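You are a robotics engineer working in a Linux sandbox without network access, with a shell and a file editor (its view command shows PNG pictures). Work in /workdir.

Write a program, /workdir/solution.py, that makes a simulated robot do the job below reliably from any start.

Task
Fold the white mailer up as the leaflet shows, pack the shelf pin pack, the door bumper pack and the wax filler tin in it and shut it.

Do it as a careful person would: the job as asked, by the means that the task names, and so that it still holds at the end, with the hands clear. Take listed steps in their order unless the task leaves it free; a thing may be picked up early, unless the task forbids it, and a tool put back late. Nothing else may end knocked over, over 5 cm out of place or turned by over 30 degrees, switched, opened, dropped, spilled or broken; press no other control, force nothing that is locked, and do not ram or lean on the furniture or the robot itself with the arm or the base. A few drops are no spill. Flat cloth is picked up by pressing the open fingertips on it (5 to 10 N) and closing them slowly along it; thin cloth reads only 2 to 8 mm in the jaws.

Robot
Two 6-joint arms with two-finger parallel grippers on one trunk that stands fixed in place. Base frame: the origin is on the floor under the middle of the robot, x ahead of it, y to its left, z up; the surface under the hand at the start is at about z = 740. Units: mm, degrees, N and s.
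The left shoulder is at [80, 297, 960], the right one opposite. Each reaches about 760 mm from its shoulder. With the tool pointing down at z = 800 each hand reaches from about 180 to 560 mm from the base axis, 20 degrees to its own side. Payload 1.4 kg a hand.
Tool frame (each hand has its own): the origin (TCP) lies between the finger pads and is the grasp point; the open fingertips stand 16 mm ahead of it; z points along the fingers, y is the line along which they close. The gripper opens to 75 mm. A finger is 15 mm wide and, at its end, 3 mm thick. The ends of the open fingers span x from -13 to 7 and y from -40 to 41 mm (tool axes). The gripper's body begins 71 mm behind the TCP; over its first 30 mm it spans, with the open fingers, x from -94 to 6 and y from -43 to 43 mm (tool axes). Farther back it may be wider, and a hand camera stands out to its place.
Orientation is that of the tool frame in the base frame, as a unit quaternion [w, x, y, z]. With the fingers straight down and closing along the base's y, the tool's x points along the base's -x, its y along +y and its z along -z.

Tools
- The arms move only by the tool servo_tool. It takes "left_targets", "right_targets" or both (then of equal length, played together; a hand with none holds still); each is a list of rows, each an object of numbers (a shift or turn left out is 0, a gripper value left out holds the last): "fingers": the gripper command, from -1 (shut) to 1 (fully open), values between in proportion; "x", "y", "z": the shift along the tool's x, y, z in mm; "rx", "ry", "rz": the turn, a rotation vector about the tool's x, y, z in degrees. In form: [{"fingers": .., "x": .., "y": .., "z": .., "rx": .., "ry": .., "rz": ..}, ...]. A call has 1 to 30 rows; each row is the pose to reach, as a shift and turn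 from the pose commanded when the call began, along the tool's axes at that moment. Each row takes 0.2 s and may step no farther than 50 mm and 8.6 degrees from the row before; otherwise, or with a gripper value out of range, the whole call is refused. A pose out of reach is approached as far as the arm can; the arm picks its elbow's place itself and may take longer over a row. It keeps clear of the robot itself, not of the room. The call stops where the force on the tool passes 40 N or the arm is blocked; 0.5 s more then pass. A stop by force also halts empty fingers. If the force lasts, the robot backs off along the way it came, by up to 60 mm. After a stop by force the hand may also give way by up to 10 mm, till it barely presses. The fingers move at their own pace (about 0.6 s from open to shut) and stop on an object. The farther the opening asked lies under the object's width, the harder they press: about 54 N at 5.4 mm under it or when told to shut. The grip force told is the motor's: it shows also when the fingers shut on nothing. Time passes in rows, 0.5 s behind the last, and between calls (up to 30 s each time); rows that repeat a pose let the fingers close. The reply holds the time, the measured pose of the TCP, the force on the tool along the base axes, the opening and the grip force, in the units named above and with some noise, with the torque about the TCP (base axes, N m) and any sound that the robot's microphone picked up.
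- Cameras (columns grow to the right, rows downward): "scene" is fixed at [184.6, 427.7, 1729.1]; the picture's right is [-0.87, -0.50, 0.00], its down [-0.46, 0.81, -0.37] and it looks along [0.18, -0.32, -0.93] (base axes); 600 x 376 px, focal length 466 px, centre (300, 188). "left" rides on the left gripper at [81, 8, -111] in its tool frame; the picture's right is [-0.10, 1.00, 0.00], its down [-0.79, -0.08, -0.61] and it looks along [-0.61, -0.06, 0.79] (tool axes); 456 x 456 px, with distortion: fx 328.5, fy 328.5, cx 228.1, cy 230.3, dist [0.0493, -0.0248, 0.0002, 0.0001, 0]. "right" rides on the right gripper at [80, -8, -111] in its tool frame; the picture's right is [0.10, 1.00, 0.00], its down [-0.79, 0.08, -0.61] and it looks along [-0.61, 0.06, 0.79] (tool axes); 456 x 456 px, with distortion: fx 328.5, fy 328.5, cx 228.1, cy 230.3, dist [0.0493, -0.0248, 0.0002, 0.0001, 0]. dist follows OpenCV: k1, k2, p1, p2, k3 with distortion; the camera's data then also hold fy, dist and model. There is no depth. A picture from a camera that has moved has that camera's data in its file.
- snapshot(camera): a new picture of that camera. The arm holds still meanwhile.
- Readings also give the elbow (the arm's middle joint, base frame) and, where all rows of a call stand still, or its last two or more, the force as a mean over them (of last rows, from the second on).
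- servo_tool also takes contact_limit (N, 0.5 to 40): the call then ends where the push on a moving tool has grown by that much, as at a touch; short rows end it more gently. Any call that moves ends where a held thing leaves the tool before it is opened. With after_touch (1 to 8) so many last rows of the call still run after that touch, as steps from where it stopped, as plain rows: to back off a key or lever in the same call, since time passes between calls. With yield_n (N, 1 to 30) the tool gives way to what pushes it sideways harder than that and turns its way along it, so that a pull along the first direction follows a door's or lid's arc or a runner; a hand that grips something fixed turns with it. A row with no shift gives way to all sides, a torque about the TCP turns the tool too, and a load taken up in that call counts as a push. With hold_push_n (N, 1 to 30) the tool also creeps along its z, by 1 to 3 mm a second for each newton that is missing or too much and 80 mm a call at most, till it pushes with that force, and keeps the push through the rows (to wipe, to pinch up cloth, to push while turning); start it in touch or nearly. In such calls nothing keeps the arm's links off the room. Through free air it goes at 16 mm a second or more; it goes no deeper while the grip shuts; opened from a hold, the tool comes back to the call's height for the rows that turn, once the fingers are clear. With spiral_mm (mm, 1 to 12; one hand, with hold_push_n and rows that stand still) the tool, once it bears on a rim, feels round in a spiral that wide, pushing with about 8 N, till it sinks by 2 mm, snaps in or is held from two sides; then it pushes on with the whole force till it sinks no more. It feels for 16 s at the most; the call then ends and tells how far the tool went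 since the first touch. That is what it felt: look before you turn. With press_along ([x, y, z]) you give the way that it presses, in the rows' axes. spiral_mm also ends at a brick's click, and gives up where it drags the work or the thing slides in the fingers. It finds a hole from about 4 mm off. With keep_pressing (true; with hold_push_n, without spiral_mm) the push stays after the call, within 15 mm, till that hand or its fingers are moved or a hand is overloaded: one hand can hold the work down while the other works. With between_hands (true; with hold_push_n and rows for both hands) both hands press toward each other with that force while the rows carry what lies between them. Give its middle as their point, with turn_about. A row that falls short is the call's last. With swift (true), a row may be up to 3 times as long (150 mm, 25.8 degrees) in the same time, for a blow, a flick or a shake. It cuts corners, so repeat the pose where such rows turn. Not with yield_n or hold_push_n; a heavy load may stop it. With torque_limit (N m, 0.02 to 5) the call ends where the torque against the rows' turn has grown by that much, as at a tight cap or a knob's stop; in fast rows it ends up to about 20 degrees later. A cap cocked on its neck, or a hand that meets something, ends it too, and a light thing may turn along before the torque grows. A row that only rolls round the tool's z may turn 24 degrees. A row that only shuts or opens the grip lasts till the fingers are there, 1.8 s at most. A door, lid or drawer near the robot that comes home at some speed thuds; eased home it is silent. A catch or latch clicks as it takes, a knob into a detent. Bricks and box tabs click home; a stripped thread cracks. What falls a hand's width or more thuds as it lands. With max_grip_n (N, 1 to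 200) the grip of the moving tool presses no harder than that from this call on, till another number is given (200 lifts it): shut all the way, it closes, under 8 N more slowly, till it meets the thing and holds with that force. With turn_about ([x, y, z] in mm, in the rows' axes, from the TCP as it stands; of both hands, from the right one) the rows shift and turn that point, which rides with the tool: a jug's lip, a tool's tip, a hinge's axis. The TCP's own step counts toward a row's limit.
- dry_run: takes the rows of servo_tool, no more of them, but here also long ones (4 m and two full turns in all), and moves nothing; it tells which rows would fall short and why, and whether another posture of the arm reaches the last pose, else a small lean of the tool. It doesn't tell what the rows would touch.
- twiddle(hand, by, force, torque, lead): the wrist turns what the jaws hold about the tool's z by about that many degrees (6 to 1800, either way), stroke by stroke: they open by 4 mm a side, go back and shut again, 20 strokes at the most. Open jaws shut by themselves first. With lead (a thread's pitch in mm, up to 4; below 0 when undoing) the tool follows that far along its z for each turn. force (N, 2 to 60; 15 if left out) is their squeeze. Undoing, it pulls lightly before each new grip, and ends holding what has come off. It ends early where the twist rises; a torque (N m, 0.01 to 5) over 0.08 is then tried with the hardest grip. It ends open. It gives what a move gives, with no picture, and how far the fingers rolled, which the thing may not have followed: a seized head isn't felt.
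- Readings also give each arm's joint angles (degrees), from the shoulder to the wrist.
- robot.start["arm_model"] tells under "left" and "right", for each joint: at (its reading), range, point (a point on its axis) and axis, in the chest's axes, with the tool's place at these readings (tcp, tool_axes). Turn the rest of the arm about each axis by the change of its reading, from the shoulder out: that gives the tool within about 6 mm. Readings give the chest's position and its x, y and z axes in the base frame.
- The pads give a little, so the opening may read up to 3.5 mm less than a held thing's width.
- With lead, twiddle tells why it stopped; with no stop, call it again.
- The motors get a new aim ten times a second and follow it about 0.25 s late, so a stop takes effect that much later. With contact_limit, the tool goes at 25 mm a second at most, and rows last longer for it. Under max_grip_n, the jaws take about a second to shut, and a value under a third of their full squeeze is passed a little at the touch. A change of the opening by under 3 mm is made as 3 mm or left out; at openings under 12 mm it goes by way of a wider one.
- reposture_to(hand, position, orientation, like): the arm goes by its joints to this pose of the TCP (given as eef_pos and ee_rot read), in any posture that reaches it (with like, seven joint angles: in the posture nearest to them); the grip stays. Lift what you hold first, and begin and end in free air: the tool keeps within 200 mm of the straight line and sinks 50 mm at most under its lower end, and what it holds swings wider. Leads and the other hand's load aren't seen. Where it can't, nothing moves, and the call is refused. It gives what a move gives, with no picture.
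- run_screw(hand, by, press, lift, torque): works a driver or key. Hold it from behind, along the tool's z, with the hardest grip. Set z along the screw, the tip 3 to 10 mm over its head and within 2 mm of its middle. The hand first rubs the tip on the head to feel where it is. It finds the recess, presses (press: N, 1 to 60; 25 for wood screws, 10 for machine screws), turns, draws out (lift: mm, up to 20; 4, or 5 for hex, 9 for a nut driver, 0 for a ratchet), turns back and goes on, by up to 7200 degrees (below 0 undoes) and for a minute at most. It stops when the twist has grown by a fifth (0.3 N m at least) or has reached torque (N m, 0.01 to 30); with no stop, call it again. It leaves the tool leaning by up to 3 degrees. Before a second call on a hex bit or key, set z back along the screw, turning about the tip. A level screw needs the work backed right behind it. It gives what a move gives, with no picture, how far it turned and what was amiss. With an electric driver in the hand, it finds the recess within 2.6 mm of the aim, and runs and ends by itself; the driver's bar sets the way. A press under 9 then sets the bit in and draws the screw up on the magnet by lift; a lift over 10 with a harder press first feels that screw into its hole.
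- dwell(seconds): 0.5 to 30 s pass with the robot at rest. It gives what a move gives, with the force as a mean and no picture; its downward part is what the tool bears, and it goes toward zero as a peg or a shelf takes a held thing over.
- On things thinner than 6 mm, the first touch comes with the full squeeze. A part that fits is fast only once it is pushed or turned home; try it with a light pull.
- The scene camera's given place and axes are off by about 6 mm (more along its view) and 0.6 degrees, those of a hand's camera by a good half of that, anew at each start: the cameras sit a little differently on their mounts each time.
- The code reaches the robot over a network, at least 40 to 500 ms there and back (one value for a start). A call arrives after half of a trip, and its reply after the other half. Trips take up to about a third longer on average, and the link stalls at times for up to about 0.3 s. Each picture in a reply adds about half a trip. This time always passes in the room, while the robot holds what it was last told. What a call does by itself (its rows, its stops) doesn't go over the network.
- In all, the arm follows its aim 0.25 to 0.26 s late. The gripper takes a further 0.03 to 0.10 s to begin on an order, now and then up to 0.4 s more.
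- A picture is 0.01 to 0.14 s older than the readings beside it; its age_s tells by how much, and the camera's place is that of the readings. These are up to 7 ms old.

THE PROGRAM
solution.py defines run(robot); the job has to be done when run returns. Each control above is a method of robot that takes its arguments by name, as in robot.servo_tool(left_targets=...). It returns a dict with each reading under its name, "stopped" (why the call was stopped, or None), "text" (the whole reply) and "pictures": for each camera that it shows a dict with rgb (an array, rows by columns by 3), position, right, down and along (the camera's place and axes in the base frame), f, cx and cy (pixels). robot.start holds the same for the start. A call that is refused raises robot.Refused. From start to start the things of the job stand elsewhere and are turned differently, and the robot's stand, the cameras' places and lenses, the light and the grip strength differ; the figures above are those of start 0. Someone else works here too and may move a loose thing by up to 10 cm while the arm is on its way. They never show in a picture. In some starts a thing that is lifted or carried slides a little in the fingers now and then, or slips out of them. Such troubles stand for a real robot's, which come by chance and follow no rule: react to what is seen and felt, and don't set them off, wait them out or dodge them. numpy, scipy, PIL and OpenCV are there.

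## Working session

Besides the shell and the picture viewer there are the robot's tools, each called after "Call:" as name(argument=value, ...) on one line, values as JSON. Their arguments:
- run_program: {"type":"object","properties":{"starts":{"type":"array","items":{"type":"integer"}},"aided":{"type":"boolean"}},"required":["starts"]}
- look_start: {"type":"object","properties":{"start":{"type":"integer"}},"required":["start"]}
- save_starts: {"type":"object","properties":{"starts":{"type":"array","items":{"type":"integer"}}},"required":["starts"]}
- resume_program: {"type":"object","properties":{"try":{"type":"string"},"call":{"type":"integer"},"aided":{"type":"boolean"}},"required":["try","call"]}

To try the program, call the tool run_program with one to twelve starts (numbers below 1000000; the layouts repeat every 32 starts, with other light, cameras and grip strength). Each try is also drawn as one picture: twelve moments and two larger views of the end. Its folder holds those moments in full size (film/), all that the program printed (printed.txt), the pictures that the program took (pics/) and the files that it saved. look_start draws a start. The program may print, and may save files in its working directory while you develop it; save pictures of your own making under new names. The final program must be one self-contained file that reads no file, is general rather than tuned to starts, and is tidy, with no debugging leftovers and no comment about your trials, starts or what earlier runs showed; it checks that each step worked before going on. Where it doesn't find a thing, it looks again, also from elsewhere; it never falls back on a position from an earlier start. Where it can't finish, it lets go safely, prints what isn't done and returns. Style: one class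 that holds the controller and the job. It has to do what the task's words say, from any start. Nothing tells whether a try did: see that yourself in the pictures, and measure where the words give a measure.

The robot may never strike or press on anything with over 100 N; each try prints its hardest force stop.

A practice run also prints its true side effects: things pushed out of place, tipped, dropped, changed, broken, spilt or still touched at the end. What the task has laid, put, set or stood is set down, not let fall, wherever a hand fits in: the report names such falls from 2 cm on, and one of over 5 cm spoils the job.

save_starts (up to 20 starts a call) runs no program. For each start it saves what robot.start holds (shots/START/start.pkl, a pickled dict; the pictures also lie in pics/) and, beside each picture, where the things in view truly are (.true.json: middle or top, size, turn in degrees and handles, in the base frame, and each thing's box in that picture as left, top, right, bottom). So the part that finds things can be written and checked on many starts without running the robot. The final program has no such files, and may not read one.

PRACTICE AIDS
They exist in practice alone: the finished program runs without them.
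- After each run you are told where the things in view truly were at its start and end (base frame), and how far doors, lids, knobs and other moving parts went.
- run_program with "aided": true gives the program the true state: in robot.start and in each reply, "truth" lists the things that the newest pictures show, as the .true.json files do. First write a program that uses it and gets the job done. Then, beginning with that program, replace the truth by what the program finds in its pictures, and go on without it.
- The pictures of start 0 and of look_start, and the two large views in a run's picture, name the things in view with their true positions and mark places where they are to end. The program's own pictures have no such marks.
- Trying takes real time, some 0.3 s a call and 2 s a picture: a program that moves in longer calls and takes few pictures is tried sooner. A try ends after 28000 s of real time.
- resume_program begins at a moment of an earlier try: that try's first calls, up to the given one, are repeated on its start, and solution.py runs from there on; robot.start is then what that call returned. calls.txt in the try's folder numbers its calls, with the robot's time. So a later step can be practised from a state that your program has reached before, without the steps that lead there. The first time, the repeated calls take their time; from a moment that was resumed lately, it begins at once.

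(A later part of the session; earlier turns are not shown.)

```bash
cd /workdir && cat src/c_vision.py
```

```text
    # ---------------------------------------------------------------- seeing

    def develop(self, camera, picture):
        """Frees a picture of its distortion and marks where the arms hide the view."""
        f, centre = picture['f'], np.array([picture['cx'], picture['cy']])
        lens = np.array([[f, 0, centre[0]], [0, picture.get('fy', f), centre[1]], [0, 0, 1]])
        ideal = np.array([[f, 0, centre[0]], [0, f, centre[1]], [0, 0, 1]])
        size = np.array(picture['rgb'].shape[1::-1])
        maps = cv2.initUndistortRectifyMap(lens, np.array(picture.get('dist', [0] * 5), float), None, ideal, size, cv2.CV_32FC1)
        rgb = cv2.remap(np.asarray(picture['rgb'], np.float32), *maps, cv2.INTER_CUBIC, borderMode=cv2.BORDER_REPLICATE)
        rgb = np.maximum(cv2.GaussianBlur(rgb, (0, 0), 0.6), 0)
        shot = SimpleNamespace(camera=camera, f=f, centre=centre, size=size, rgb=rgb, given=self.given(picture),
                               light=np.log(rgb[..., 2] * 0.5 + rgb[..., 1] * 0.5 + 15), wobble=np.zeros(6))
        if camera in SIGN:
            shot.q = self.joints(camera, shot.given @ inv(self.bracket[camera]))
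        free = np.zeros(rgb.shape[:2], np.uint8)
        free[(maps[0] > 1) & (maps[1] > 1) & (maps[0] < size[0] - 2) & (maps[1] < size[1] - 2)] = 1
        for hand in SIGN:
            parts = arm_parts(self.limbs(hand, shot.q if hand == camera else self.joints(hand)), self.opening(hand))
            for corners in parts[-3:] if hand == camera else parts:
                uv, depth = pixels(shot, self.viewpoint(shot), corners)
                if depth.max() > 40:
                    cv2.fillConvexPoly(free, cv2.convexHull(uv.astype(np.int32)), 0)
        shot.free = cv2.erode(free, np.ones((7, 7)))
        return shot

    @staticmethod
    def given(picture):
        axes = np.c_[picture['right'], picture['down'], picture['along']]
        return pose(Rotation.from_matrix(axes).as_matrix(), picture['position'])

    def shoot(self, camera):
        return self.develop(camera, self.robot.snapshot(camera=camera)['pictures'][camera])

    def viewpoint(self, shot):
        """The camera's pose for a picture, with all that is known of its errors."""
        name = shot.camera
        T = self.place(name, shot.q) @ self.bracket[name] if name in SIGN else shot.given
        return T @ awry(self.error[name]) @ awry(shot.wobble)

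    def frames(self):
        """For each panel, the move from its place in the flat blank to where it is."""
        return np.array([self.panel(name) for name in NAMES]) @ UNFOLD

    def match(self, shots, doubt, reach):
        """Sets the mailer's edges against the pictures. Tells for each point its panel, how it moves
        with each unknown, the steps of brightness near it, and how near the camera is."""
        frames, found = self.frames(), []
        for i, shot in enumerate(shots):
            camera = self.viewpoint(shot)
            owner, place, slope = visible_edges(frames, shot, camera)
            if not len(owner):
                continue
            wrench, blocks = np.c_[slope, np.radians(np.cross(place, slope))], []
            for key, sigma in doubt.items():
                twists = np.zeros((len(sigma), 6))
                if key in ('box', shot.camera, i) or key in PANELS:
                    for k, change in enumerate(np.eye(len(sigma)) * 1e-3):
                        before = self.panel(key if key in PANELS else 'floor')
                        self.nudge(shots, key, change)
                        D = camera @ inv(self.viewpoint(shot)) @ self.panel(key if key in PANELS else 'floor') @ inv(before)
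                        self.nudge(shots, key, -change)
                        twists[k] = np.r_[D[:3, 3], turn_of(D)] * 1e3
                blocks.append(wrench @ twists.T * (CARRIES[key][owner, None] if key in PANELS else 1))
            off, clear, free = steps_near(shot, pixels(shot, camera, place)[0], unit(slope @ camera[:3, :2]), reach)
            found.append([a[free] for a in (owner, np.hstack(blocks), off, clear, norm(place - camera[:3, 3]))])
        if not found:
            raise Trouble('the mailer is out of sight')
        return [np.concatenate(parts) for parts in zip(*found)]

    def nudge(self, shots, key, change):
        if key == 'box':
            self.box = flat(*(unflat(self.box) + change))
        elif key in PANELS:
            self.angle[key] += change[0]
        elif key in self.error:
            self.error[key] += change
            self.stand.update({key: self.footing(key)} if key in SIGN else {})
        else:
            shots[key].wobble += change

    def fit(self, shots, doubt, search=True):
        """Adjusts the unknowns, each known so far to within its doubt, till the mailer's edges fall on
        those in the pictures. Tells the doubt that is left and the share of edges that were found."""
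        doubt = {key: np.atleast_1d(np.array(sigma, float)) for key, sigma in doubt.items()}
        ends = np.cumsum([len(sigma) for sigma in doubt.values()])
        where = {key: slice(end - len(sigma), end) for (key, sigma), end in zip(doubt.items(), ends)}
        sigma = np.hstack(list(doubt.values()))
        moved = np.hstack([shots[key].wobble if isinstance(key, int) else self.error.get(key, 0 * doubt[key]) for key in doubt])
        spread = sigma.copy()
        for key in ['box'] + [name for name in NAMES if doubt.get(name, 0) > 2.5] if search else []:
            part, size = where[key], doubt[key]
            if key == 'box':
                grid, starts, spread[part] = np.array(list(product(np.linspace(-2.6, 2.6, 19), repeat=3))) * size, [0], size / 7
            else:
                n = int(size[0] * 0.3 + 0.5)
                grid, starts, spread[part] = np.arange(-4, 4.1)[:, None], 8 * np.arange(-n, n + 1), 0.6
            best = (-np.inf, None)
            for start in starts:
                self.nudge(shots, key, start + 0 * size)
                owner, J, off, clear, _ = self.match(shots, doubt, 60 if key == 'box' else 30)
                self.nudge(shots, key, -start + 0 * size)
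                use = np.ones(len(J), bool) if key == 'box' else CARRIES[key][owner]
                J, off, clear = J[use], off[use], clear[use]
                width = np.sqrt(1 + J ** 2 @ spread ** 2)[:, None]
                table = (clear[..., None] * np.exp(-0.5 * ((np.arange(-64, 65) - off[..., None]) / width[..., None]) ** 2)).max(1)
                index = np.clip(J[:, part] @ grid.T + 64.5, 0, 128).astype(int)
                score = np.take_along_axis(table / np.sqrt(width), index, 1).sum(0) - 0.5 * (((start + grid) / size) ** 2).sum(1)
                best = max(best, (score.max(), start + grid[score.argmax()]), key=lambda choice: choice[0])
            self.nudge(shots, key, best[1])
            moved[part] += best[1]
        for loose in (1, 0.4, 0.1):
            owner, J, off, clear, distance = self.match(shots, doubt, 30 if loose == 1 else 12)
            change, rows = np.zeros(len(sigma)), np.arange(len(J))
            width = np.sqrt(J ** 2 @ spread ** 2) * loose * search + 1 + 2 * loose
            for share in (1, 1, 0.8, 0.6, 0.5):
                miss = off - (J @ change)[:, None]
                weights = clear / (1 + (miss / np.maximum(width * share, 1)[:, None]) ** 2) ** 2
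                pick = weights.argmax(1)
                weight = weights[rows, pick] / np.maximum(width * share / 2, 1)
                information = J.T @ (J * weight[:, None]) + np.diag(sigma ** -2)
                change = np.linalg.solve(information, J.T @ (weight * off[rows, pick]) - moved / sigma ** 2)
            moved += change
            for key, part in where.items():
                self.nudge(shots, key, change[part])
        left = np.sqrt(np.diag(np.linalg.inv(information)))
        met = ((abs(miss) < 2) & (clear > 0.1)).any(1)
        return SimpleNamespace(left={key: left[part] for key, part in where.items()}, owner=owner, met=met, distance=distance)

    def bent(self, name, angle, doubt=12):
        self.angle[name], self.doubt[name] = angle, doubt

    def look(self, *hands, doubt=5):
        """Measures the mailer's place and its flaps' angles with the scene camera and those of some hands."""
        self.study([self.shoot(camera) for camera in ('scene', *hands)], doubt)

    def study(self, shots, doubt):
        """Fits the mailer to pictures; searches round its last place if it matches poorly there."""
        box, angle, fits = self.box, dict(self.angle), []
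        wobbles = {i: WOBBLE if shot.camera in SIGN else WOBBLE * (2, 2, 4, 0.3, 0.3, 0.3) for i, shot in enumerate(shots)}
        for handicap in (0, 0.12):
            if handicap:
                self.scan(shots, unflat(box)[2] + np.arange(-45, 46, 3), 110 + 3 * doubt)
            found = self.fit(shots, {'box': (doubt, doubt, 0.4 * doubt), **wobbles, **self.doubt})
            fits.append((found.met.sum() / max(70, len(found.met)) - handicap, found, self.box, self.angle))
            self.box, self.angle = box, dict(angle)
            if fits[-1][0] > 0.6:
                break
            for shot in shots:
                shot.wobble[:] = 0
        share, found, *place = max(fits, key=lambda fit: fit[0])
        if share < 0.38:
            raise Trouble('the mailer is not to be seen')
        self.box, self.angle = place
        for name in self.doubt:
            afar = 0.25 if self.doubt[name] > 4 and 'ear' not in name else 0
            weight = CARRIES[name][found.owner] * np.where(found.distance < 400, 1, afar)
            if weight @ found.met > max(8, 0.65 * weight.sum()) and found.left[name][0] < 1.5:
                self.doubt[name] = 2
            else:
                self.angle[name] = angle[name]
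        self.found = found

    def measure(self, hand, *names):
        """Looks till the angles of these flaps are known, also from other places."""
        self.look(hand)
        for name in names:
            for view in ((0, 0), (70, 20, 90), (-70, 20, -90), (0, 35)):
                middle = apply(self.panel(name), (*np.mean(PANELS[name][2], 0), 0))
                if self.doubt[name] > 4 and self.face(hand, middle, 130, *view):
                    self.look(hand)
            if self.doubt[name] > 4:
                raise Trouble(f'the {name} flap is not to be seen')

    def approach(self, hand, goal, gap, height=100, flap=None, **options):
        """Goes to the pose that `goal` tells and looks from there, above all at one flap; goes again
        if the mailer is found elsewhere."""
        if flap:
            self.doubt[flap] = max(self.doubt[flap], 8) if flap in self.doubt else 1
        for _ in range(3):
            T = goal()
            self.travel({hand: T}, {hand: gap}, height, **options)
            self.look(hand)
            if norm(apply(goal(), TIP) - apply(T, TIP)) < 10 and norm(turn_of(inv(T) @ goal())) < 10:
                return
        raise Trouble('the mailer does not stay in its place')

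    def scan(self, shots, yaws, span=900):
        """Looks for the mailer's outline within a span of its last place, in pictures laid flat on the table."""
        x, y = np.meshgrid(np.arange(0, 900, 4.0), np.arange(-400, 700, 4.0))
        field, best = np.zeros((2, *x.shape), np.float32), (-np.inf, None)
        for shot in shots:
            uv, depth = pixels(shot, self.viewpoint(shot), np.dstack([x, y, 0 * x + TABLE + 2]))
            uv = uv.astype(np.float32)
            light = cv2.GaussianBlur(cv2.remap(shot.light, uv, None, cv2.INTER_LINEAR), (0, 0), 0.7)
            fall = -np.array(np.gradient(light))[::-1]
            free = cv2.erode(cv2.remap(shot.free, uv, None, cv2.INTER_NEAREST), np.ones((3, 3))) * (depth > 30)
            field += fall / np.hypot(np.hypot(*fall), 0.06) * free
        field = [cv2.GaussianBlur(part, (0, 0), 1) for part in field]
        camera, place = self.viewpoint(shots[0]), unflat(self.box)[:2]
        whole = SimpleNamespace(f=shots[0].f, centre=np.array([2000, 2000]), size=np.array([4000, 4000]))
        for yaw in yaws:
            self.box = flat(*place, yaw)
            _, points, slope = visible_edges(self.frames(), whole, camera)
            sight = points - camera[:3, 3]
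            cells = ((points + sight * ((TABLE + 2 - points[:, 2]) / sight[:, 2])[:, None])[:, :2] - place) / 4 + 90.5
            stencil = np.zeros((181, 181, 2), np.float32)
            np.add.at(stencil, tuple(np.clip(cells, 0, 180).astype(int).T[::-1]), unit(slope[:, :2]))
            score = sum(cv2.filter2D(field[k], -1, stencil[..., k], borderType=cv2.BORDER_CONSTANT) for k in (0, 1))
            score *= np.hypot(x - place[0], y - place[1]) < span
            best = max(best, (score.max(), (x.flat[score.argmax()], y.flat[score.argmax()], yaw)), key=lambda choice: choice[0])
        self.box = flat(*best[1])

    def face(self, hand, target, distance, roll=0, lean=0, toward=0):
        """Takes a hand to where, that far from a point, its camera has it in free view; tells whether it got there.
        It rolls and leans as told, counted from the way to the shoulder, and leans on as the reach calls for."""
        home = heading(np.array([60, 300 * SIGN[hand]]) - target[:2])
        top = max(apply(self.panel(name), (max(outline)[0], 0, 0))[2] for name, (_, _, outline) in PANELS.items()) - TABLE
        for more in sorted(range(-24, 61, 6), key=abs):
            T = shift(*target) @ rz(home) @ ry(more) @ tool(roll, lean, toward) @ shift(distance * 0.3 - 36, 0, -distance)
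            q, room = self.reach(hand, T)
            if (room > 10 and clearance({**self.q, hand: q}) > 20 and headroom(T) > 50 and T[2, 3] > TABLE + 0.6 * distance
                    and T[0, 3] > 190 and not self.touches(hand, np.linspace(self.q[hand], q, 6)[2:], 20)):
                with suppress(Trouble):
                    self.travel({hand: T}, height=min(top + 65, 110))
                    return True
                break
        return False

    def survey(self, hand):
        """Pictures of the flat blank from many postures."""
        spots = apply(self.box, cuboid((-110, 110), (-62, 62, 140), [3]))
        spots = sorted(spots, key=lambda p: norm(p[:2] - (60, 300 * SIGN[hand])))
        views = ((270, 0), (130, 80), (190, 20, 28, 90), (110, 0, 36), (190, -20, 28, -90), (130, -80), (90, -20))
        return [self.shoot(hand) for i, view in enumerate(views) if self.face(hand, spots[i % 3], *view)]

    def register(self, shot):
        """Shifts a picture's viewpoint till it agrees with the blank; tells whether it shows enough of it."""
        box, camera = self.box, self.viewpoint(shot)
        self.fit([shot], {'box': (12, 12, 4), 0: (3, 3, 6, 1.5, 1.5, 1.5)})
        found = self.fit([shot], {'box': (3, 3, 1), 0: (6, 6, 9, 3, 3, 3)}, search=False)
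        D = inv(camera) @ box @ inv(self.box) @ self.viewpoint(shot)
        self.box, shot.wobble = box, np.r_[D[:3, 3], turn_of(D)]
        return found.met.sum() > max(40, 0.75 * len(found.met))

    def adjust(self, shots):
        """Finds the errors of the arms and cameras from pictures of the flat blank, leaving out
        pictures that don't agree with the rest; tells whether enough of them do."""
        shots = [shot for shot in shots if self.register(shot)]
        arm = (2.5, 2.5, 2.5, 0.35, 0.35, 0.35, 0.7, 0.6, 0.6, 2.5, 2, 3, 4, 4, 4, 0.3, 0.3, 0.01)
        while min(sum(shot.camera == hand for shot in shots) for hand in SIGN) >= 4:
            self.fit(shots, {'box': (30, 30, 5), 'scene': (5, 5, 9, 0.5, 0.5, 0.5), L: arm, R: arm,
                             **dict.fromkeys(range(len(shots)), WOBBLE)}, search=False)
            odd = [norm(shot.wobble / WOBBLE) for shot in shots]
            if max(odd) < 6:
                return True
            del shots[np.argmax(odd)]
        return False

    def calibrate(self):
        """Finds the blank and learns from pictures of it how the arms and cameras truly stand."""
        first = self.develop('scene', self.robot.start['pictures']['scene'])
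        self.park(L, R)
        for _ in range(3):
            shots = [self.shoot('scene')]
            self.scan([first, *shots], range(-180, 180, 4))
            self.study(shots, 5)
            before = self.box
            for hand in SIGN:
                shots += self.survey(hand)
                self.park(hand)
            first = self.shoot('scene')
            self.study([first], 5)
            shots[0].wobble[:] = 0
            if norm(unflat(self.box) - unflat(before)) < 2 and self.adjust(shots):
                return
        raise Trouble('the pictures of the blank do not agree')

    def table_edge(self, shots):
        """How far ahead the table begins: the farthest long edge that runs across before the robot."""
        x, y = np.meshgrid(np.arange(150, 410, 2.0), np.arange(-560, 500, 4.0))
        points, steps, seen = np.dstack([x, y, 0 * x + TABLE]), 0, 30
        for shot in shots:
            camera = self.viewpoint(shot)
            uv, depth = pixels(shot, camera, points)
            free = cv2.remap(shot.free, uv.astype(np.float32), None, cv2.INTER_NEAREST) * (depth > 30)
            free *= pierce(self.frames(), camera[:3, 3], points.reshape(-1, 3)).max(0).reshape(x.shape) < 0
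            free = cv2.erode(free, np.ones((3, 9)))[:, 3:-3]
            level = np.log(cv2.remap(shot.rgb, uv.astype(np.float32), None, cv2.INTER_LINEAR) + 8)
            steps += (np.clip(norm(level[:, 6:] - level[:, :-6]) / 0.2 - 0.4, 0, 1) * free).sum(0)
            seen += free.sum(0)
        share = steps / seen
        return x[0, 3:-3][share >= min(0.5, share.max())].max() - 4

    def tint(self, name, shot, middle, cells, size):
        """The picture laid flat at the height of a thing's top: its hues, how much of that thing's colour
        they hold, and where nothing hides the view."""
        steps = (np.arange(2 * cells + 1) - cells) * size
        points = np.dstack([*np.meshgrid(middle[0] + steps, middle[1] + steps), np.full((len(steps),) * 2, TABLE + SIZES[name][2])])
        camera = self.viewpoint(shot)
        uv, depth = pixels(shot, camera, points)
        free = cv2.remap(shot.free, uv.astype(np.float32), None, cv2.INTER_NEAREST) * (depth > 30) > 0
        free &= pierce(self.frames(), camera[:3, 3], points.reshape(-1, 3)).max(0).reshape(free.shape) < 0
        level = np.log(cv2.remap(shot.rgb, uv.astype(np.float32), None, cv2.INTER_LINEAR) + 8)
        hue = level[..., ::2] - level[..., 1:2]
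        hue = (hue - (np.median(hue[free], 0) if free.any() else 0)) @ rz(HUES[name][0])[:2, :2]
        return hue, (np.maximum(hue[..., 0] - 1.5 * abs(hue[..., 1]), 0) * free).astype(np.float32), free.astype(np.float32)

    def spot(self, name, shot, middle, span):
        """Looks for a thing within a span of a place. Tells how well the best find matches, and its (x, y, yaw)."""
        width, length, height = SIZES[name]
        eye, best = self.viewpoint(shot)[:3, 3], (0, None)
        blobs = cv2.GaussianBlur(np.minimum(self.tint(name, shot, middle, span // 4, 4.0)[1], 0.45), (0, 0), 3.5)
        blobs[:, middle[0] + 4 * (np.arange(len(blobs)) - span // 4) < self.near + 10] = 0
        peaks = np.argwhere((blobs == cv2.dilate(blobs, np.ones((11, 11)))) & (blobs > 0.06))
        for peak in sorted(peaks, key=lambda peak: -blobs[tuple(peak)])[:6]:
            near = middle + (peak[::-1] - span // 4) * 4.0
            hue, tint, free = self.tint(name, shot, near, 75, 1.0)
            core = np.s_[55:96, 55:96]
            tint = np.minimum(tint / max(0.16, 0.7 * np.percentile(tint[core], 85)), 1)
            likeness = np.clip((HUES[name][1] - abs(heading((hue * tint[..., None] ** 2)[core].sum((0, 1))))) / 5, 0, 1)
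            foot = (eye[:2] - near) * height / (eye[2] - TABLE)
            for yaw in ([0] if name == TIN else range(0, 180, 2)) if likeness else []:
                if name == TIN:
                    outline = 21 * np.c_[cos(np.arange(0, 360, 15)), sin(np.arange(0, 360, 15))]
                else:
                    top = apply(rz(yaw), cuboid((-width / 2, width / 2), (-length / 2, length / 2), [0]))[:, :2]
                    outline = np.r_[top, top * (1 - height / (eye[2] - TABLE)) + foot]
                inside = np.zeros((131, 131), np.float32)
                cv2.fillConvexPoly(inside, cv2.convexHull(((outline + 65) * 16).astype(np.int32)), 1, shift=4)
                stencil = (3 * inside - 2 * cv2.dilate(inside, np.ones((7, 7)))) / inside.sum()
                score = cv2.filter2D((tint - 0.25) * free, -1, stencil, borderType=cv2.BORDER_CONSTANT)[50:101, 50:101]
                row, column = np.unravel_index(score.argmax(), score.shape)
                best = max(best, (score.max() * likeness, (near[0] + column - 25, near[1] + row - 25, yaw)),
                           key=lambda choice: choice[0])
        return best

    def sight(self, name, shots, middle=(480, -40), span=360):
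        """Notes the place of a thing if the pictures show it; tells whether they do."""
        score, place = max((self.spot(name, shot, np.array(middle), span) for shot in shots), key=lambda find: find[0])
        seen = score > (0.3 if span > 100 else 0.18)
        if seen:
            self.things[name] = place
        return seen

    def find(self, *names):
        """Looks all over the table for things, also from other places."""
        known = [self.things[name][:2] for name in names if name in self.things]
        for target in (None, *known, (400, -130), (600, -130), (450, -250), (300, -80), (450, 50), (680, -40)):
            if target is None or self.face(R, np.array([*target, TABLE]), 220):
                shots = [self.shoot('scene'), self.shoot(R)]
                names = [name for name in names if not self.sight(name, shots)]
                if not names:
                    return
        raise Trouble(f'the {names[0]} is not to be seen')
```

```bash
cd /workdir && sed -n 1,260p src/d_steps.py
```

```text
    # ---------------------------------------------------------------- moving the mailer

    def footprint(self, box):
        """Outlines of all panels, seen from above."""
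        return [apply(self.panel(name, box=box), np.c_[outline, np.zeros(len(outline))])[:, :2].astype(np.float32)
                for name, (_, _, outline) in PANELS.items()]

    def swept(self, path):
        return [outline for box in path for outline in self.footprint(box)]

    def route(self, start, stops):
        """Poses that lead the mailer through stops (x, y, yaw), kept between the robot's bench
        and whatever stands at the back of the table."""
        path, at = [], unflat(start)
        for stop in stops:
            change = np.array(stop) - at
            change[2] = wrap(change[2] - 30) + 30
            n = int(max(abs(change[2]) / 8, norm(change[:2]) / 25)) + 1
            for x, y, yaw in at + np.outer(np.arange(1, n + 1) / n, change):
                xs = np.vstack(self.footprint(flat(0, 0, yaw)))[:, 0]
                path.append(flat(np.clip(x, 176 - xs.min(), self.far - xs.max()), y, yaw))
            at = at + change
        return path

    def plan_turn(self):
        """A way for the blank to where the left hand can fold its front wall, as clear of the things as can be."""
        def merit(route):
            outlines = self.swept(route)
            return sum(min(room_at(place, outlines), 46) for place in self.things.values())

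        x, y, yaw = unflat(self.box)
        return max((self.route(self.box, [(x, aside, yaw)] * int(aside > y + 10)
                               + [(max(410, self.near + 70), aside, np.interp(aside, [150, 300], [-5, 20]))])
                    for aside in np.arange(150, self.left - 85, 15)), key=merit)

    def pointing(self, hand, p):
        """Tool pose that points down at p and leans toward the shoulder as far as the reach calls for."""
        back = np.array([60, 300 * SIGN[hand]]) - p[:2]
        return shift(*p) @ tool(heading(back) - 70 * SIGN[hand], np.interp(norm(back), [330, 680], [0, 52]), heading(back))

    def drag(self, path):
        """Slides the flat blank along as much of a path as two pressed fingertips can do at one go."""
        path, options = [self.box] + path, {}
        spots = [(x, y) for x in (-200, -125, -60, 0, 60, 125, 200) for y in (-95, -30, 30, 95, 185, 270)
                 if abs(x) <= (200 if abs(y) < 50 else 125 if y < 100 else 60 if y < 200 else 0)]
        for hand in SIGN:
            options[hand] = []
            for spot in spots:
                poses, balls = [], []
                for p in (apply(box, (*spot, 2)) for box in path):
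                    q, room = self.reach(hand, self.pointing(hand, p))
                    if room < 15 or clearance({hand: q}) < 20 or p[0] < self.near + 15 or p[1] > self.left - 15:
                        break
                    poses.append(self.place(hand, q))
                    balls.append(spheres(hand, links(hand, q)))
                options[hand].append((np.array(spot), poses, balls))
        best = (0, 0, None)
        for a, left, left_balls in options[L]:
            for b, right, right_balls in options[R]:
                gaps = [min((norm(p[:, None] - q) - r[:, None] - s).min(), p[0, 1] - q[0, 1] - 60)
                        for (p, r), (q, s) in zip(left_balls, right_balls)]
                n = np.argmax(np.array(gaps + [0]) < 25)
                best = max(best, (n, -abs(norm(a - b) - 240) - norm(a + b - (0, 90)) / 4, {L: left[:n], R: right[:n]}),
                           key=lambda choice: choice[:2])
        n, _, poses = best
        if n < 2:
            raise Trouble('the hands find no hold to slide the blank')
        self.travel({h: shift(z=14) @ poses[h][0] for h in SIGN}, {L: 0, R: 0}, max_grip_n=20)
        self.look(L, R)
        if norm(unflat(inv(path[0]) @ self.box)) > 8:
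            return
        self.move_both({h: poses[h][:1] for h in SIGN}, step=5)
        self.play({h: [self.q[h]] * 4 for h in SIGN}, forces={h: (0, 0, -7) for h in SIGN})
        with suppress(Trouble):
            for i in range(1, n, 3):
                goals = {h: poses[h][i:i + 3] for h in SIGN}
                ways = {h: unit(apply(goals[h][-1], TIP) - apply(poses[h][i - 1], TIP)) for h in SIGN}
                self.move_both(goals, forces={h: 4.5 * ways[h] - (0, 0, 7) for h in SIGN}, step=10, wait=1)
                self.box = path[min(i + 2, n - 1)]
                self.note(f'dragged {i}/{n}/{len(path)} {unflat(self.box)}', L)
                self.note('dragged', R)
        self.play({h: [self.joints(h)] * 2 for h in SIGN}, forces={h: (0, 0, 0) for h in SIGN})
        self.move_both({h: [self.raised(self.aim(h), 100)] for h in SIGN})
        self.look(L, R, doubt=14)

    def carry(self, hands, stops):
        """Slides the mailer through poses (x, y, yaw) by what the hands hold of it."""
        held, path, at = {h: inv(self.box) @ self.aim(h) for h in hands}, [self.box], unflat(self.box)
        for stop in stops:
            n = int(abs(stop[2] - at[2]) / 10) + 1
            path += [flat(*(at + (np.array(stop) - at) * (i + 1) / n)) for i in range(n)]
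            at = np.array(stop, float)
        self.move_both({h: [shift(z=3) @ B @ held[h] for B in path] + [path[-1] @ held[h]] for h in hands},
                       forces={h: (0, 0, 0) for h in hands}, step=16, swing=4)
        self.box = path[-1]

    def hold_down(self, hand, x, y, lean):
        """Pins the mailer to the table with shut fingertips at (x, y) of the box frame."""
        def at(height):
            return self.box @ shift(x, y, height) @ tool(-90, lean)

        self.approach(hand, lambda: at(14), 0, max_grip_n=20)
        self.move(hand, at(2), step=6)
        self.press(hand, 14)

    def take(self, hand, newtons, thickness=2.4):
        """Shuts the fingers on the faces of a flap or wall."""
        if abs(self.grip(hand, newtons) - thickness) > 1.3 + thickness / 6:
            raise Trouble(f'the {hand} hand has not got hold of the card')
        self.note('gripped', hand)

    def let_go(self, hand, gap=26, rise=45):
        self.fingers(hand, gap)
        self.move(hand, self.aim(hand) @ shift(z=-rise), force=(0, 0, 0))

    # ---------------------------------------------------------------- folding

    def pinch_up(self, hand, name, width, tilt, along=0, lean=0):
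        """Creases a flap that lies on the table or stands at a slope: one fingertip presses on
        the crease, the other takes the flap's edge, and the hand tilts about the first."""
        start = self.angle[name]
        span = width * cos(start) + 2
        wide = min(74, span + (7 if start < 10 else 16))
        level, share = (-np.degrees(3 / wide), 0.25) if start < 10 else (2, 0)

        def at(t, gap, height=0.0):
            return self.across(self.hinge(name), -3, 0.5 + height, t, along, lean, gap / 2)

        self.approach(hand, lambda: at(level, wide, 16 + width * sin(start)), wide, flap=name, max_grip_n=16)
        self.move(hand, at(level, wide, 8), step=12)
        self.settle(hand)
        self.move(hand, at(level, wide), step=4)
        self.contact[hand] = apply(inv(at(level, wide)) @ at(level, 2 * share * wide), TIP)
        self.press(hand, 16, 5)
        if start < 10:
            self.move(hand, at(level, span - 2), gap=width - 4.5, wait=4)
        self.move(hand, at(level, span - 2), gap=0, wait=4, max_grip_n=11)
        self.note('pinched', hand)
        span = max(self.opening(hand) + 2, span - 8)
        self.contact[hand] = apply(inv(at(level, span)) @ at(level, 0), TIP)
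        self.move(hand, [at(t, span) for t in np.linspace(level, tilt, 9)[1:]], swing=4)
        self.note('tilted', hand)
        self.dwell(3)
        free = min(74, width + 12)
        self.move(hand, at(tilt, free), gap=75, force=(0, 0, -4), wait=1)
        self.move(hand, [at(tilt, free, 8), at(tilt / 2, free, 14), at(0, free, 18)], force=(0, 0, 0))
        self.move(hand, at(0, free, 60))
        self.bent(name, 0.6 * (start + tilt) - 7)
        self.measure(hand, name)

    def crease(self, hand, name, width, along, lean, least):
        """Pinches a flap up till it stays at some angle."""
        for _ in range(5):
            if self.angle[name] >= least:
                return
            self.pinch_up(hand, name, width, 66 if self.angle[name] >= 10 else 46 if least > 20 else 52, along, lean)
        raise Trouble(f'the {name} flap takes no crease')

    def take_flap(self, hand, name, depth, along, leans):
        """Takes a raised flap by its faces. Tells the hand's pose in the flap's frame, after the
        mailer's place and the flap's angle have been taken from it."""
        def at(more, lean, out=0.0):
            a = self.angle[name] + more
            return self.across(self.hinge(name), (depth + out) * cos(a), (depth + out) * sin(a), a - 90, along, lean)

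        way = self.choose(hand, list(product((2, 8, 14, 20), leans)), lambda *way: [at(*way, 36), at(*way)])
        self.travel({hand: at(*way, 36)}, {hand: 40}, 70)
        self.move(hand, at(*way), step=8)
        self.take(hand, 35)
        T = inv(self.hinge(name)) @ self.actual(hand)
        x, _, z = apply(T, TIP)
        self.angle[name] = heading([-T[0, 2], -T[2, 2]])
        self.box = shift(*(x - z * cos(self.angle[name]) / sin(self.angle[name])) * self.hinge(name)[:3, 0]) @ self.box
        return inv(self.panel(name)) @ self.actual(hand)

    def stand_up(self, hand, name, width, along, leans, least, most):
        """Folds a flap so far over that it springs back to upright."""
        self.crease(hand, name, width, along, leans[0], 34)
        peak = 154
        for _ in range(5):
            if least <= self.angle[name] <= most:
                return
            top = peak if self.angle[name] < least else most - 15
            held = self.take_flap(hand, name, width - 30, along, leans)
            H = self.hinge(name)
            self.move(hand, [H @ ry(-a) @ held for a in np.linspace(self.angle[name], top, 20)], force=(0, 0, -4), wait=1)
            self.note('over', hand)
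            self.dwell(8)
            self.move(hand, [H @ ry(-a) @ held for a in np.linspace(top, 92, 12)[1:]], force=(0, 0, 0))
            self.let_go(hand)
            self.bent(name, 88, 8)
            if name == 'front':
                for side in SIGN:
                    self.bent(side + ' front ear', -20, 8)
            self.measure(hand, name)
            if top == peak:
                peak = np.clip(peak + (87 - self.angle[name]) / 0.6, 140, 166)
        raise Trouble(f'the {name} flap does not stay upright')

    def twist_in(self, hand, name):
        """Takes an ear of the upright front wall from above and rolls it about its crease."""
        def at(a, rise=0.0):
            H = self.hinge(name)
            up = np.sign(H[2, 1])
            return H @ ry(-a) @ shift(34, up * (38 + rise)) @ rx(-90 * up) @ tool(180)

        self.approach(hand, lambda: at(self.angle[name], 45), 36, 93, name)
        self.move(hand, at(self.angle[name]), step=12)
        self.take(hand, 30)
        self.move(hand, [at(a) for a in np.linspace(self.angle[name], 154, 24)[1:]], swing=8, wait=1)
        self.note('over', hand)
        self.dwell(8)
        self.move(hand, [at(a) for a in np.linspace(154, 92, 10)[1:]], swing=8)
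        self.let_go(hand, 22)
        self.bent(name, 88, 8)
        self.measure(hand, name)

    def fin(self, hand, a, slant, back=0.0):
        """Tool pose that holds the back ear on the hand's side while the back wall stands at `a`."""
        aside = SIGN[hand] * (90 + 26 * cos(self.angle[hand + ' back ear']))
        return self.hinge('back') @ ry(-a) @ shift(30, aside, 26) @ ry(90 - slant) @ tool(180) @ shift(z=-back)

    def raise_back(self, hand):
        """Turns the back wall upright by the ear on the hand's side and keeps it there, pressed
        to the table. It takes two grips, as the wrist cannot follow a whole right angle."""
        def at(*where):
            return self.fin(hand, *where)

        for _ in range(4):
            start = self.angle['back']
            slant, = self.choose(hand, [(k,) for k in range(44, 92, 2)],
                                 lambda k: [at(start, k), self.raised(at(start, k, 36), 75)], room=4)
            top = min(92, 144 - slant)
            self.approach(hand, lambda: at(start, slant, 36), 30, height=75)
            self.move(hand, at(start, slant), step=8)
            self.take(hand, 50)
            self.contact[hand] = apply(inv(self.aim(hand)) @ self.hinge('back'), [0, 90 * SIGN[hand], 0])
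            self.move(hand, [at(a, slant) for a in np.linspace(start, top, 16)[1:]], force=(0, 0, -1), wait=1)
            self.note(f'raised {slant}', hand)
            if top == 92:
                return self.bent('back', 88, 4)
            self.dwell(5)
            self.bent('back', 0.6 * top - 6, 8)
            self.move(hand, [at(a, slant) for a in np.linspace(top, self.angle['back'], 7)[1:]], force=(0, 0, 0))
            self.let_go(hand, rise=36)
            self.measure(hand, 'back')
        raise Trouble('the back wall does not come up')

    def lift_side(self, hand):
        """Takes the creased inner wall by its faces and swings the whole side upright."""
        def at(a, most, lean, reach=36.0):
            slope = min(a + max(self.angle[hand + ' inner'] + 3, 34), most)
            x, z = 71.8 * cos(a) + reach * cos(slope), 71.8 * sin(a) + reach * sin(slope)
            return self.across(self.hinge(hand + ' outer'), x, z, slope - 90, 0, lean)

        if self.angle[hand + ' outer'] > 25:
            return self.approach(hand, lambda: self.across(self.hinge(hand + ' outer'), 50, 135, -20, 0, 24), 50, 135)
        way = self.choose(hand, list(product((104, 96, 89, 82), (24, 18, 30))),
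                          lambda *way: [at(0, *way, 90), at(0, *way), at(85, *way)], over=18)
```

```bash
cd /workdir && sed -n 261,450p src/d_steps.py; cat src/dev.py
```

```text
        self.approach(hand, lambda: at(0, *way, 90), 28, flap=hand + ' inner')
        self.move(hand, at(0, *way), step=10)
        self.take(hand, 30)
        self.bent(hand + ' outer', 20, 2)
        self.move(hand, [at(a, *way) for a in range(5, 86, 5)], step=12)
        self.note(f'lifted {way}', hand)
        self.dwell(4)
        self.move(hand, [at(a, *way) for a in range(75, 44, -10)], step=14)
        self.fingers(hand, 50)
        self.move(hand, at(45, *way, 85))
        self.bent(hand + ' outer', 42, 6)
        self.bent(hand + ' top', 2)
        self.doubt[hand + ' top'], self.doubt[hand + ' inner'] = 2, 6

    def roll_side(self, hand):
        """One finger pushes the inner wall over the top while the other drops outside the outer
        wall; the palm then presses the tabs home as the jaws close on both walls."""
        self.look(hand)
        H, rest = self.hinge(hand + ' outer'), self.angle[hand + ' outer']
        bend = self.angle[hand + ' inner'] + self.angle[hand + ' top'] + 1

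        def at(outer, bent, tilt, gap, lean, along, off=2.0):
            bent = max(bent, bend)
            frame = ry(-outer) @ shift(65) @ ry(-bent / 4) @ shift(6.8) @ ry(-bent * 3 / 4)
            x, _, z = apply(frame, (50, 0, -off))
            return self.across(H, x, z, -tilt, along, lean, gap / 2)

        over = [(rest, bend, 45, 58, 25, 10, 22), (rest, bend, 48, 58, 28, 14), (60, bend + 3, 48, 60, 34, 20),
                (80, bend + 8, 46, 64, 40, 23), (92, 45, 42, 68, 45, 24), (93, 70, 30, 70, 47, 24), (93, 95, 16, 66, 47, 24),
                (92, 120, 6, 56, 47, 24), (91, 140, 0, 42, 47, 24), (90, 155, 0, 30, 47, 24)]
        self.move(hand, [shift(z=35) @ at(*over[0]), at(*over[0])], gap=58)
        self.move(hand, [at(*k) for k in over[1:]], gap=[k[3] for k in over[1:]], step=9, swing=4)
        self.note('rolled', hand)
        for part, angle in (('outer', 50), ('top', 30), ('inner', 75)):        # where they spring to if let go
            self.bent(f'{hand} {part}', angle)
        self.move(hand, self.across(H, -3.25, 16, 0, 24, 47), gap=[10], step=3, wait=2, force=(0, 0, -3), max_grip_n=50)
        for lean in (0, 2, 2, -6):
            if lean and hand == L:
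                crease = self.hinge('back')
                self.move(R, crease @ ry(lean) @ inv(crease) @ self.aim(R), wait=2)
            if self.latch(hand):
                break
        else:
            raise Trouble(f'the {hand} side does not click into its slots')
        for part, angle in (('outer', 90), ('top', 80), ('inner', 100), ('front ear', 90), ('back ear', 90)):
            self.angle[f'{hand} {part}'] = angle
            self.doubt.pop(f'{hand} {part}', None)

    def latch(self, hand):
        """Presses a rolled side down with the palm, the jaws guiding its walls; tells whether it clicks."""
        def bear(newtons):
            self.move(hand, T, force=self.box[:3, :3] @ (0, newtons / 5, -newtons), wait=5)
            self.note(newtons, hand)

        self.heard = ''
        self.grip(hand, 50)
        self.note('shut', hand)
        self.relax(hand)
        self.relax(hand)
        self.fingers(hand, 15)
        self.contact[hand] = PALM
        T = shift(z=TABLE + 72 - apply(self.aim(hand), PALM)[2]) @ self.aim(hand)
        self.move(hand, T, wait=2)
        bear(12)
        for _ in range(3):
            self.fingers(hand, 9.8, rows=6, max_grip_n=12)
            self.note('jaws', hand)
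            if self.opening(hand) < 10.4 and self.reply[hand + '_grip_force'] < 8:
                break
            self.fingers(hand, 15, rows=4)
        for newtons in (18, 23, 27, 30, 33, 36):
            if 'click' not in self.heard and norm(self.reply[hand + '_force']) < 32:
                bear(newtons)
        self.press(hand, 8, 4)
        return 'click' in self.heard

    def take_wall(self, hand):
        """Takes the finished side wall on the hand's side from above."""
        def at(rise=0.0):
            return self.across(self.hinge(hand + ' outer'), -3.4, 44 + rise, 0, -14, 26)

        self.approach(hand, lambda: at(40), 36)
        self.move(hand, at(), step=10)
        self.take(hand, 40, 8.6)

    # ---------------------------------------------------------------- the steps

    def step_calibrate(self):
        self.calibrate()
        corners = np.vstack(self.footprint(self.box))
        self.near, self.far, self.left = corners[:, 0].min(), max(corners[:, 0].max(), 685), max(corners[:, 1].max(), 340)
        self.bench = (385, np.clip(self.left - 200, 170, 205), -90)
        self.find(*SIZES)
        self.right = min(np.median([y for _, y, _ in self.things.values()]), self.bench[1] - 285)

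    def to_bench(self):
        return [(400, self.bench[1] + 30, -50), self.bench]

    def step_clear(self):
        """Puts aside the things that lie where the blank is to go."""
        for _ in range(8):
            route = self.plan_turn()
            now, turning = self.footprint(self.box), self.swept(route)
            behind = np.float32([(520, -30), (900, -30), (900, 300), (520, 300)])       # the raised lid will bar this
            later = self.swept(self.route(route[-1], self.to_bench())) + [behind]
            in_way = [name for name, place in self.things.items()
                      if room_at(place, later) < 44 or room_at(place, turning) < min(44, room_at(place, now) - 4)]
            if not in_way:
                return
            self.fetch(in_way[0], now + turning + later)
        raise Trouble('there is no room to fold the blank')

    def step_turn(self):
        """Turns the blank till its front wall lies to the right, where the left hand can fold it."""
        for _ in range(8):
            route = self.plan_turn()
            if (abs(unflat(inv(self.box) @ route[-1])) < (20, 30, 10)).all():
                return self.park(R)
            self.drag(route)
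        raise Trouble('the blank does not turn')

    def step_front(self):
        self.stand_up(L, 'front', 64.3, -35, (0, 6, 12, 18), 84.5, 90)

    def step_carry(self):
        """Slides the blank by its front wall to where both hands reach it."""
        for _ in range(4):
            off = unflat(inv(flat(*self.bench)) @ self.box)
            if (abs(off) < (10, 12, 4)).all():
                return
            self.take_flap(L, 'front', 34, -35, (0, 6, 12, 18))
            self.carry([L], self.to_bench()[int(off[2] < 45):])
            self.let_go(L)
            self.doubt['front'] = 6
            self.look(L, doubt=8)
        raise Trouble('the blank does not get to its place')

    def step_front_ears(self):
        self.hold_down(R, 200, 25, 38)
        for name in (R + ' front ear', L + ' front ear'):
            for _ in range(3):
                if self.angle[name] < 75:
                    self.twist_in(L, name)
            if self.angle[name] < 75:
                raise Trouble(f'the {name} does not stay in')

    def step_crease_sides(self):
        self.park(R)
        for side in (R, L):
            self.crease(L, side + ' inner', 65, 33, 10, 15)

    def step_back_ears(self):
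        for side in (R, L):
            self.stand_up(L, side + ' back ear', 55.9, 34, (16, 22), 78, 97)

    def step_left_side(self):
        """Raises the back wall, hands it over to the right hand and rolls the left side round both ears."""
        self.hold_down(R, 128, -25, 42)
        self.raise_back(L)
        self.press(L, 5)
        self.approach(R, lambda: self.fin(R, 90, 44, 50), 34)
        self.move(R, self.fin(R, 90, 44), step=8)
        self.take(R, 50)
        self.contact[R] = apply(inv(self.aim(R)) @ self.hinge('back'), [0, -90, 0])
        self.carry([L, R], [(412, self.box[1, 3], -90)])
        self.let_go(L)
        H = self.hinge('back')
        self.move(R, H @ ry(4) @ inv(H) @ self.aim(R), force=(0, 0, -10), wait=3)
        self.note('held', R)
        self.lift_side(L)
        self.roll_side(L)
        self.grip(L, 30)
        self.let_go(R)

    def step_right_side(self):
        if self.gap[L]:
            self.take_wall(L)
        self.lift_side(R)
        self.carry([L], [(385, 120, -90)])
        self.press(L, 10)
        self.roll_side(R)
        self.let_go(R, 24)
        self.let_go(L, 24)
        self.park(L)

import sys, pickle, traceback, builtins, time
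np.set_printoptions(precision=1,suppress=True,linewidth=200)
LOG=open('log.txt','w')
def print(*a): LOG.write(' '.join(map(str,a))+'\n'); LOG.flush()
REC=open('rec.pkl','wb')
def tname(n):
    n=n[13:].replace(' wall top',' top').replace(' wall','').replace('lid wing','wing').replace(' flap','')
    return n
def short(n): return ''.join(w[0] for w in n.split()) if ' ' in n else n
class Proxy:
    def __init__(s,r,n): s.r=r; s.n=n; s.start=r.start; s.Refused=r.Refused; s.truth={}; s.age={}; s.B=None; s.eat(r.start)
    def eat(s,r):
        for t in r.get('truth',[]):
            if 'now' in t and t['name'].startswith('white mailer '): s.truth[tname(t['name'])]=t['now']; s.age[tname(t['name'])]=s.n
            if t['name']=='white mailer': s.B=(*t['centre'][:2],t['yaw'],t['tilt'])
            if not t['name'].startswith('white'): s.truth[t['name']]=t
    def __getattr__(s,name):
        def call(**k):
            r=getattr(s.r,name)(**k); s.n+=1; s.eat(r)
            if r.get('stopped') or r.get('heard'): print(f'  [{s.n}] !!',(r.get('stopped') or '')[:70],r.get('heard',''))
            return r
        return call
class Dev(Job):
    seen={}; bias=None
    def note(s,tag,hand=None):
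        p=s.robot; ch={k:v for k,v in p.truth.items() if k in PANELS and abs(v-s.seen.get(k,0))>(0.5 if k in('back','front') else 1.4)}; s.seen.update(ch); o=''
        if p.B and norm(np.subtract(p.B,s.seen.get('B',0)))>1.9: s.seen['B']=p.B; o=f' B{tuple(round(v) for v in p.B)}'.replace(', ',',')
        if hand:
            Bi=inv(s.box); t=apply(Bi@s.actual(hand),TIP); e=t-apply(Bi@s.aim(hand),TIP); I=lambda v:'['+' '.join(map(str,v.round().astype(int)))+']'
            o=f'{hand[0]} {I(t)} e{I(e)} F{I(Bi[:3,:3]@s.reply[hand+"_force"])} g{s.opening(hand)}/{s.reply[hand+"_grip_force"]:.0f}'+o
        print(f'[{p.n}] {tag}',o,*[f'{short(k)}:{v:.0f}' for k,v in ch.items()])
    def report(s):
        if s.robot.B: print('   items',*[f"{k[:4]} {apply(inv(flat(*s.robot.B[:3])),t['centre']).round()} {wrap(t['yaw']-s.robot.B[2]):.0f} t{t['tilt']}" for k,t in s.robot.truth.items() if k in SIZES])
    def troubled(s,t):
        print(f'  [{s.robot.n}] TROUBLE',str(t)[:110],'@',' '.join(f'{f.name}:{f.lineno}' for f in traceback.extract_tb(t.__traceback__)[::-1] if f.name not in('stream','play','move','move_both','attempt','<listcomp>')))
        for c in ('scene',L,R): s.shoot(c)
        s.note('then',L); s.note('then',R)
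    def keepit(s,**k): pickle.dump(k,REC); REC.flush()
    def develop(s,cam,p):
        shot=Job.develop(s,cam,p); r=s.robot; shot.id=(r.n,cam)
        s.keepit(kind='shot',id=shot.id,cam=cam,p={**p,'rgb':cv2.imencode('.jpg',np.asarray(p['rgb']),[1,97,0x7,0x111111])[1]},reply={k:v for k,v in s.reply.items() if k not in('pictures','truth','text')},
            sent=dict(s.sent),truth=dict(r.truth),B=r.B,box=s.box,angle=dict(s.angle),bracket=s.bracket,error=s.error)
        return shot
    def study(s,shots,doubt):
        p=s.robot; before=dict(s.doubt); fresh={k:v for k,v in p.truth.items() if k in PANELS and p.age.get(k,-9)>=p.n-len(shots)}; box0=s.box
        who=[f.name for f in traceback.extract_stack()[::-1] if f.name not in('study','look','measure','approach')][0]
        s.keepit(kind='study',ids=[x.id for x in shots],box=s.box,angle=dict(s.angle),doubt=before,arg=doubt,truth=fresh,B=p.B,error=s.error,bias=s.bias,who=who)
        t0=time.process_time(); o=''
        try: Job.study(s,shots,doubt); f=s.found; o+=f'{f.met.mean():.2f}'
        except Trouble:
            if not (FIX and p.B): raise
            o+='LOST'
        if p.B:
            e=unflat(s.box)-p.B[:3]-(0 if s.bias is None else s.bias); e[2]=wrap(e[2]); o+=f' e{e}' if abs(e).max()>2 else ''
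            if FIX and s.bias is not None and (abs(e)>(6,6,2.5)).any(): s.box=flat(*(p.B[:3]+s.bias)); o+=' FIXBOX'
        for k in PANELS:
            d=s.angle[k]-fresh.get(k,s.angle[k])
            if before.get(k,0)>4 or abs(d)>3: o+=f' {short(k)}={s.angle[k]:.0f}({d:+.0f}~{s.doubt.get(k,0):.0f})'+'?'*(k not in fresh)
            if FIX and k in before and abs(d)>5 and not (s.doubt[k]>4 and who in('pinch_up','stand_up','twist_in','raise_back')): s.angle[k]=fresh[k]; o+='FIX'
        s.note(f'look {who} {o}'+(f' {time.process_time()-t0:.0f}s' if time.process_time()-t0>3 else ''))
    def sight(s,name,shots,middle=(480,-40),span=360):
        p=s.robot; s.keepit(kind='sight',name=name,ids=[x.id for x in shots],middle=middle,span=span,box=s.box,angle=dict(s.angle),truth=p.truth.get(name),error=s.error,bias=s.bias)
        ok=Job.sight(s,name,shots,middle,span); t=p.truth.get(name); o=''
        if ok and t:
            b=np.zeros(3) if s.bias is None else s.bias; tr=np.array([*t['centre'][:2],t.get('yaw',0)])+b; e=s.things[name]-tr; e[2]=wrap(2*e[2])/2*(name!=TIN); o=f'e{e.round()}'
            if FIX and abs(e).max()>20: s.things[name]=tuple(tr); o+=' FIX'
        print(f'[{p.n}] sight {name[:4]}',np.round(s.things[name]) if ok else 'NONE',o); return ok
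    def calibrate(s):
        Job.calibrate(s)
        if s.robot.B: s.bias=unflat(s.box)-s.robot.B[:3]; s.bias[2]=0
        print('  bias',s.bias,'L',s.error[L][6:12],'R',s.error[R][6:12])
def run(robot):
    st=pickle.loads(STATE) if STATE else None
    p=Proxy(robot,st['n'] if st else 0); j=Dev(p); states={}
    if st: j.__dict__.update(st['job']); p.truth={**st['truth'],**p.truth}; p.B=p.B or st['B']; Dev.seen=dict(st['truth'])
    def keep(name):
        states[name]=pickle.dumps(dict(n=p.n,job={k:v for k,v in j.__dict__.items() if k not in('robot','reply','found')},truth=p.truth,B=p.B)); pickle.dump(states,open('states.pkl','wb'))
    steps=Job.STEPS[Job.STEPS.index(FIRST):]
    try:
        for name in steps:
            keep(name); print(f'== {name} [{p.n}] t={j.reply["time_s"]:.0f}')
            if name==UNTIL: break
            j.attempt(getattr(j,'step_'+name))
        else: keep('end'); print(f'== end [{p.n}] t={j.reply["time_s"]:.0f}')
    except Exception:
        print('  File '+' < '.join(f'{f.name}:{f.lineno}' for f in traceback.extract_tb(sys.exc_info()[2])[::-1])+'\n'+repr(sys.exc_info()[1]))
    return j
```

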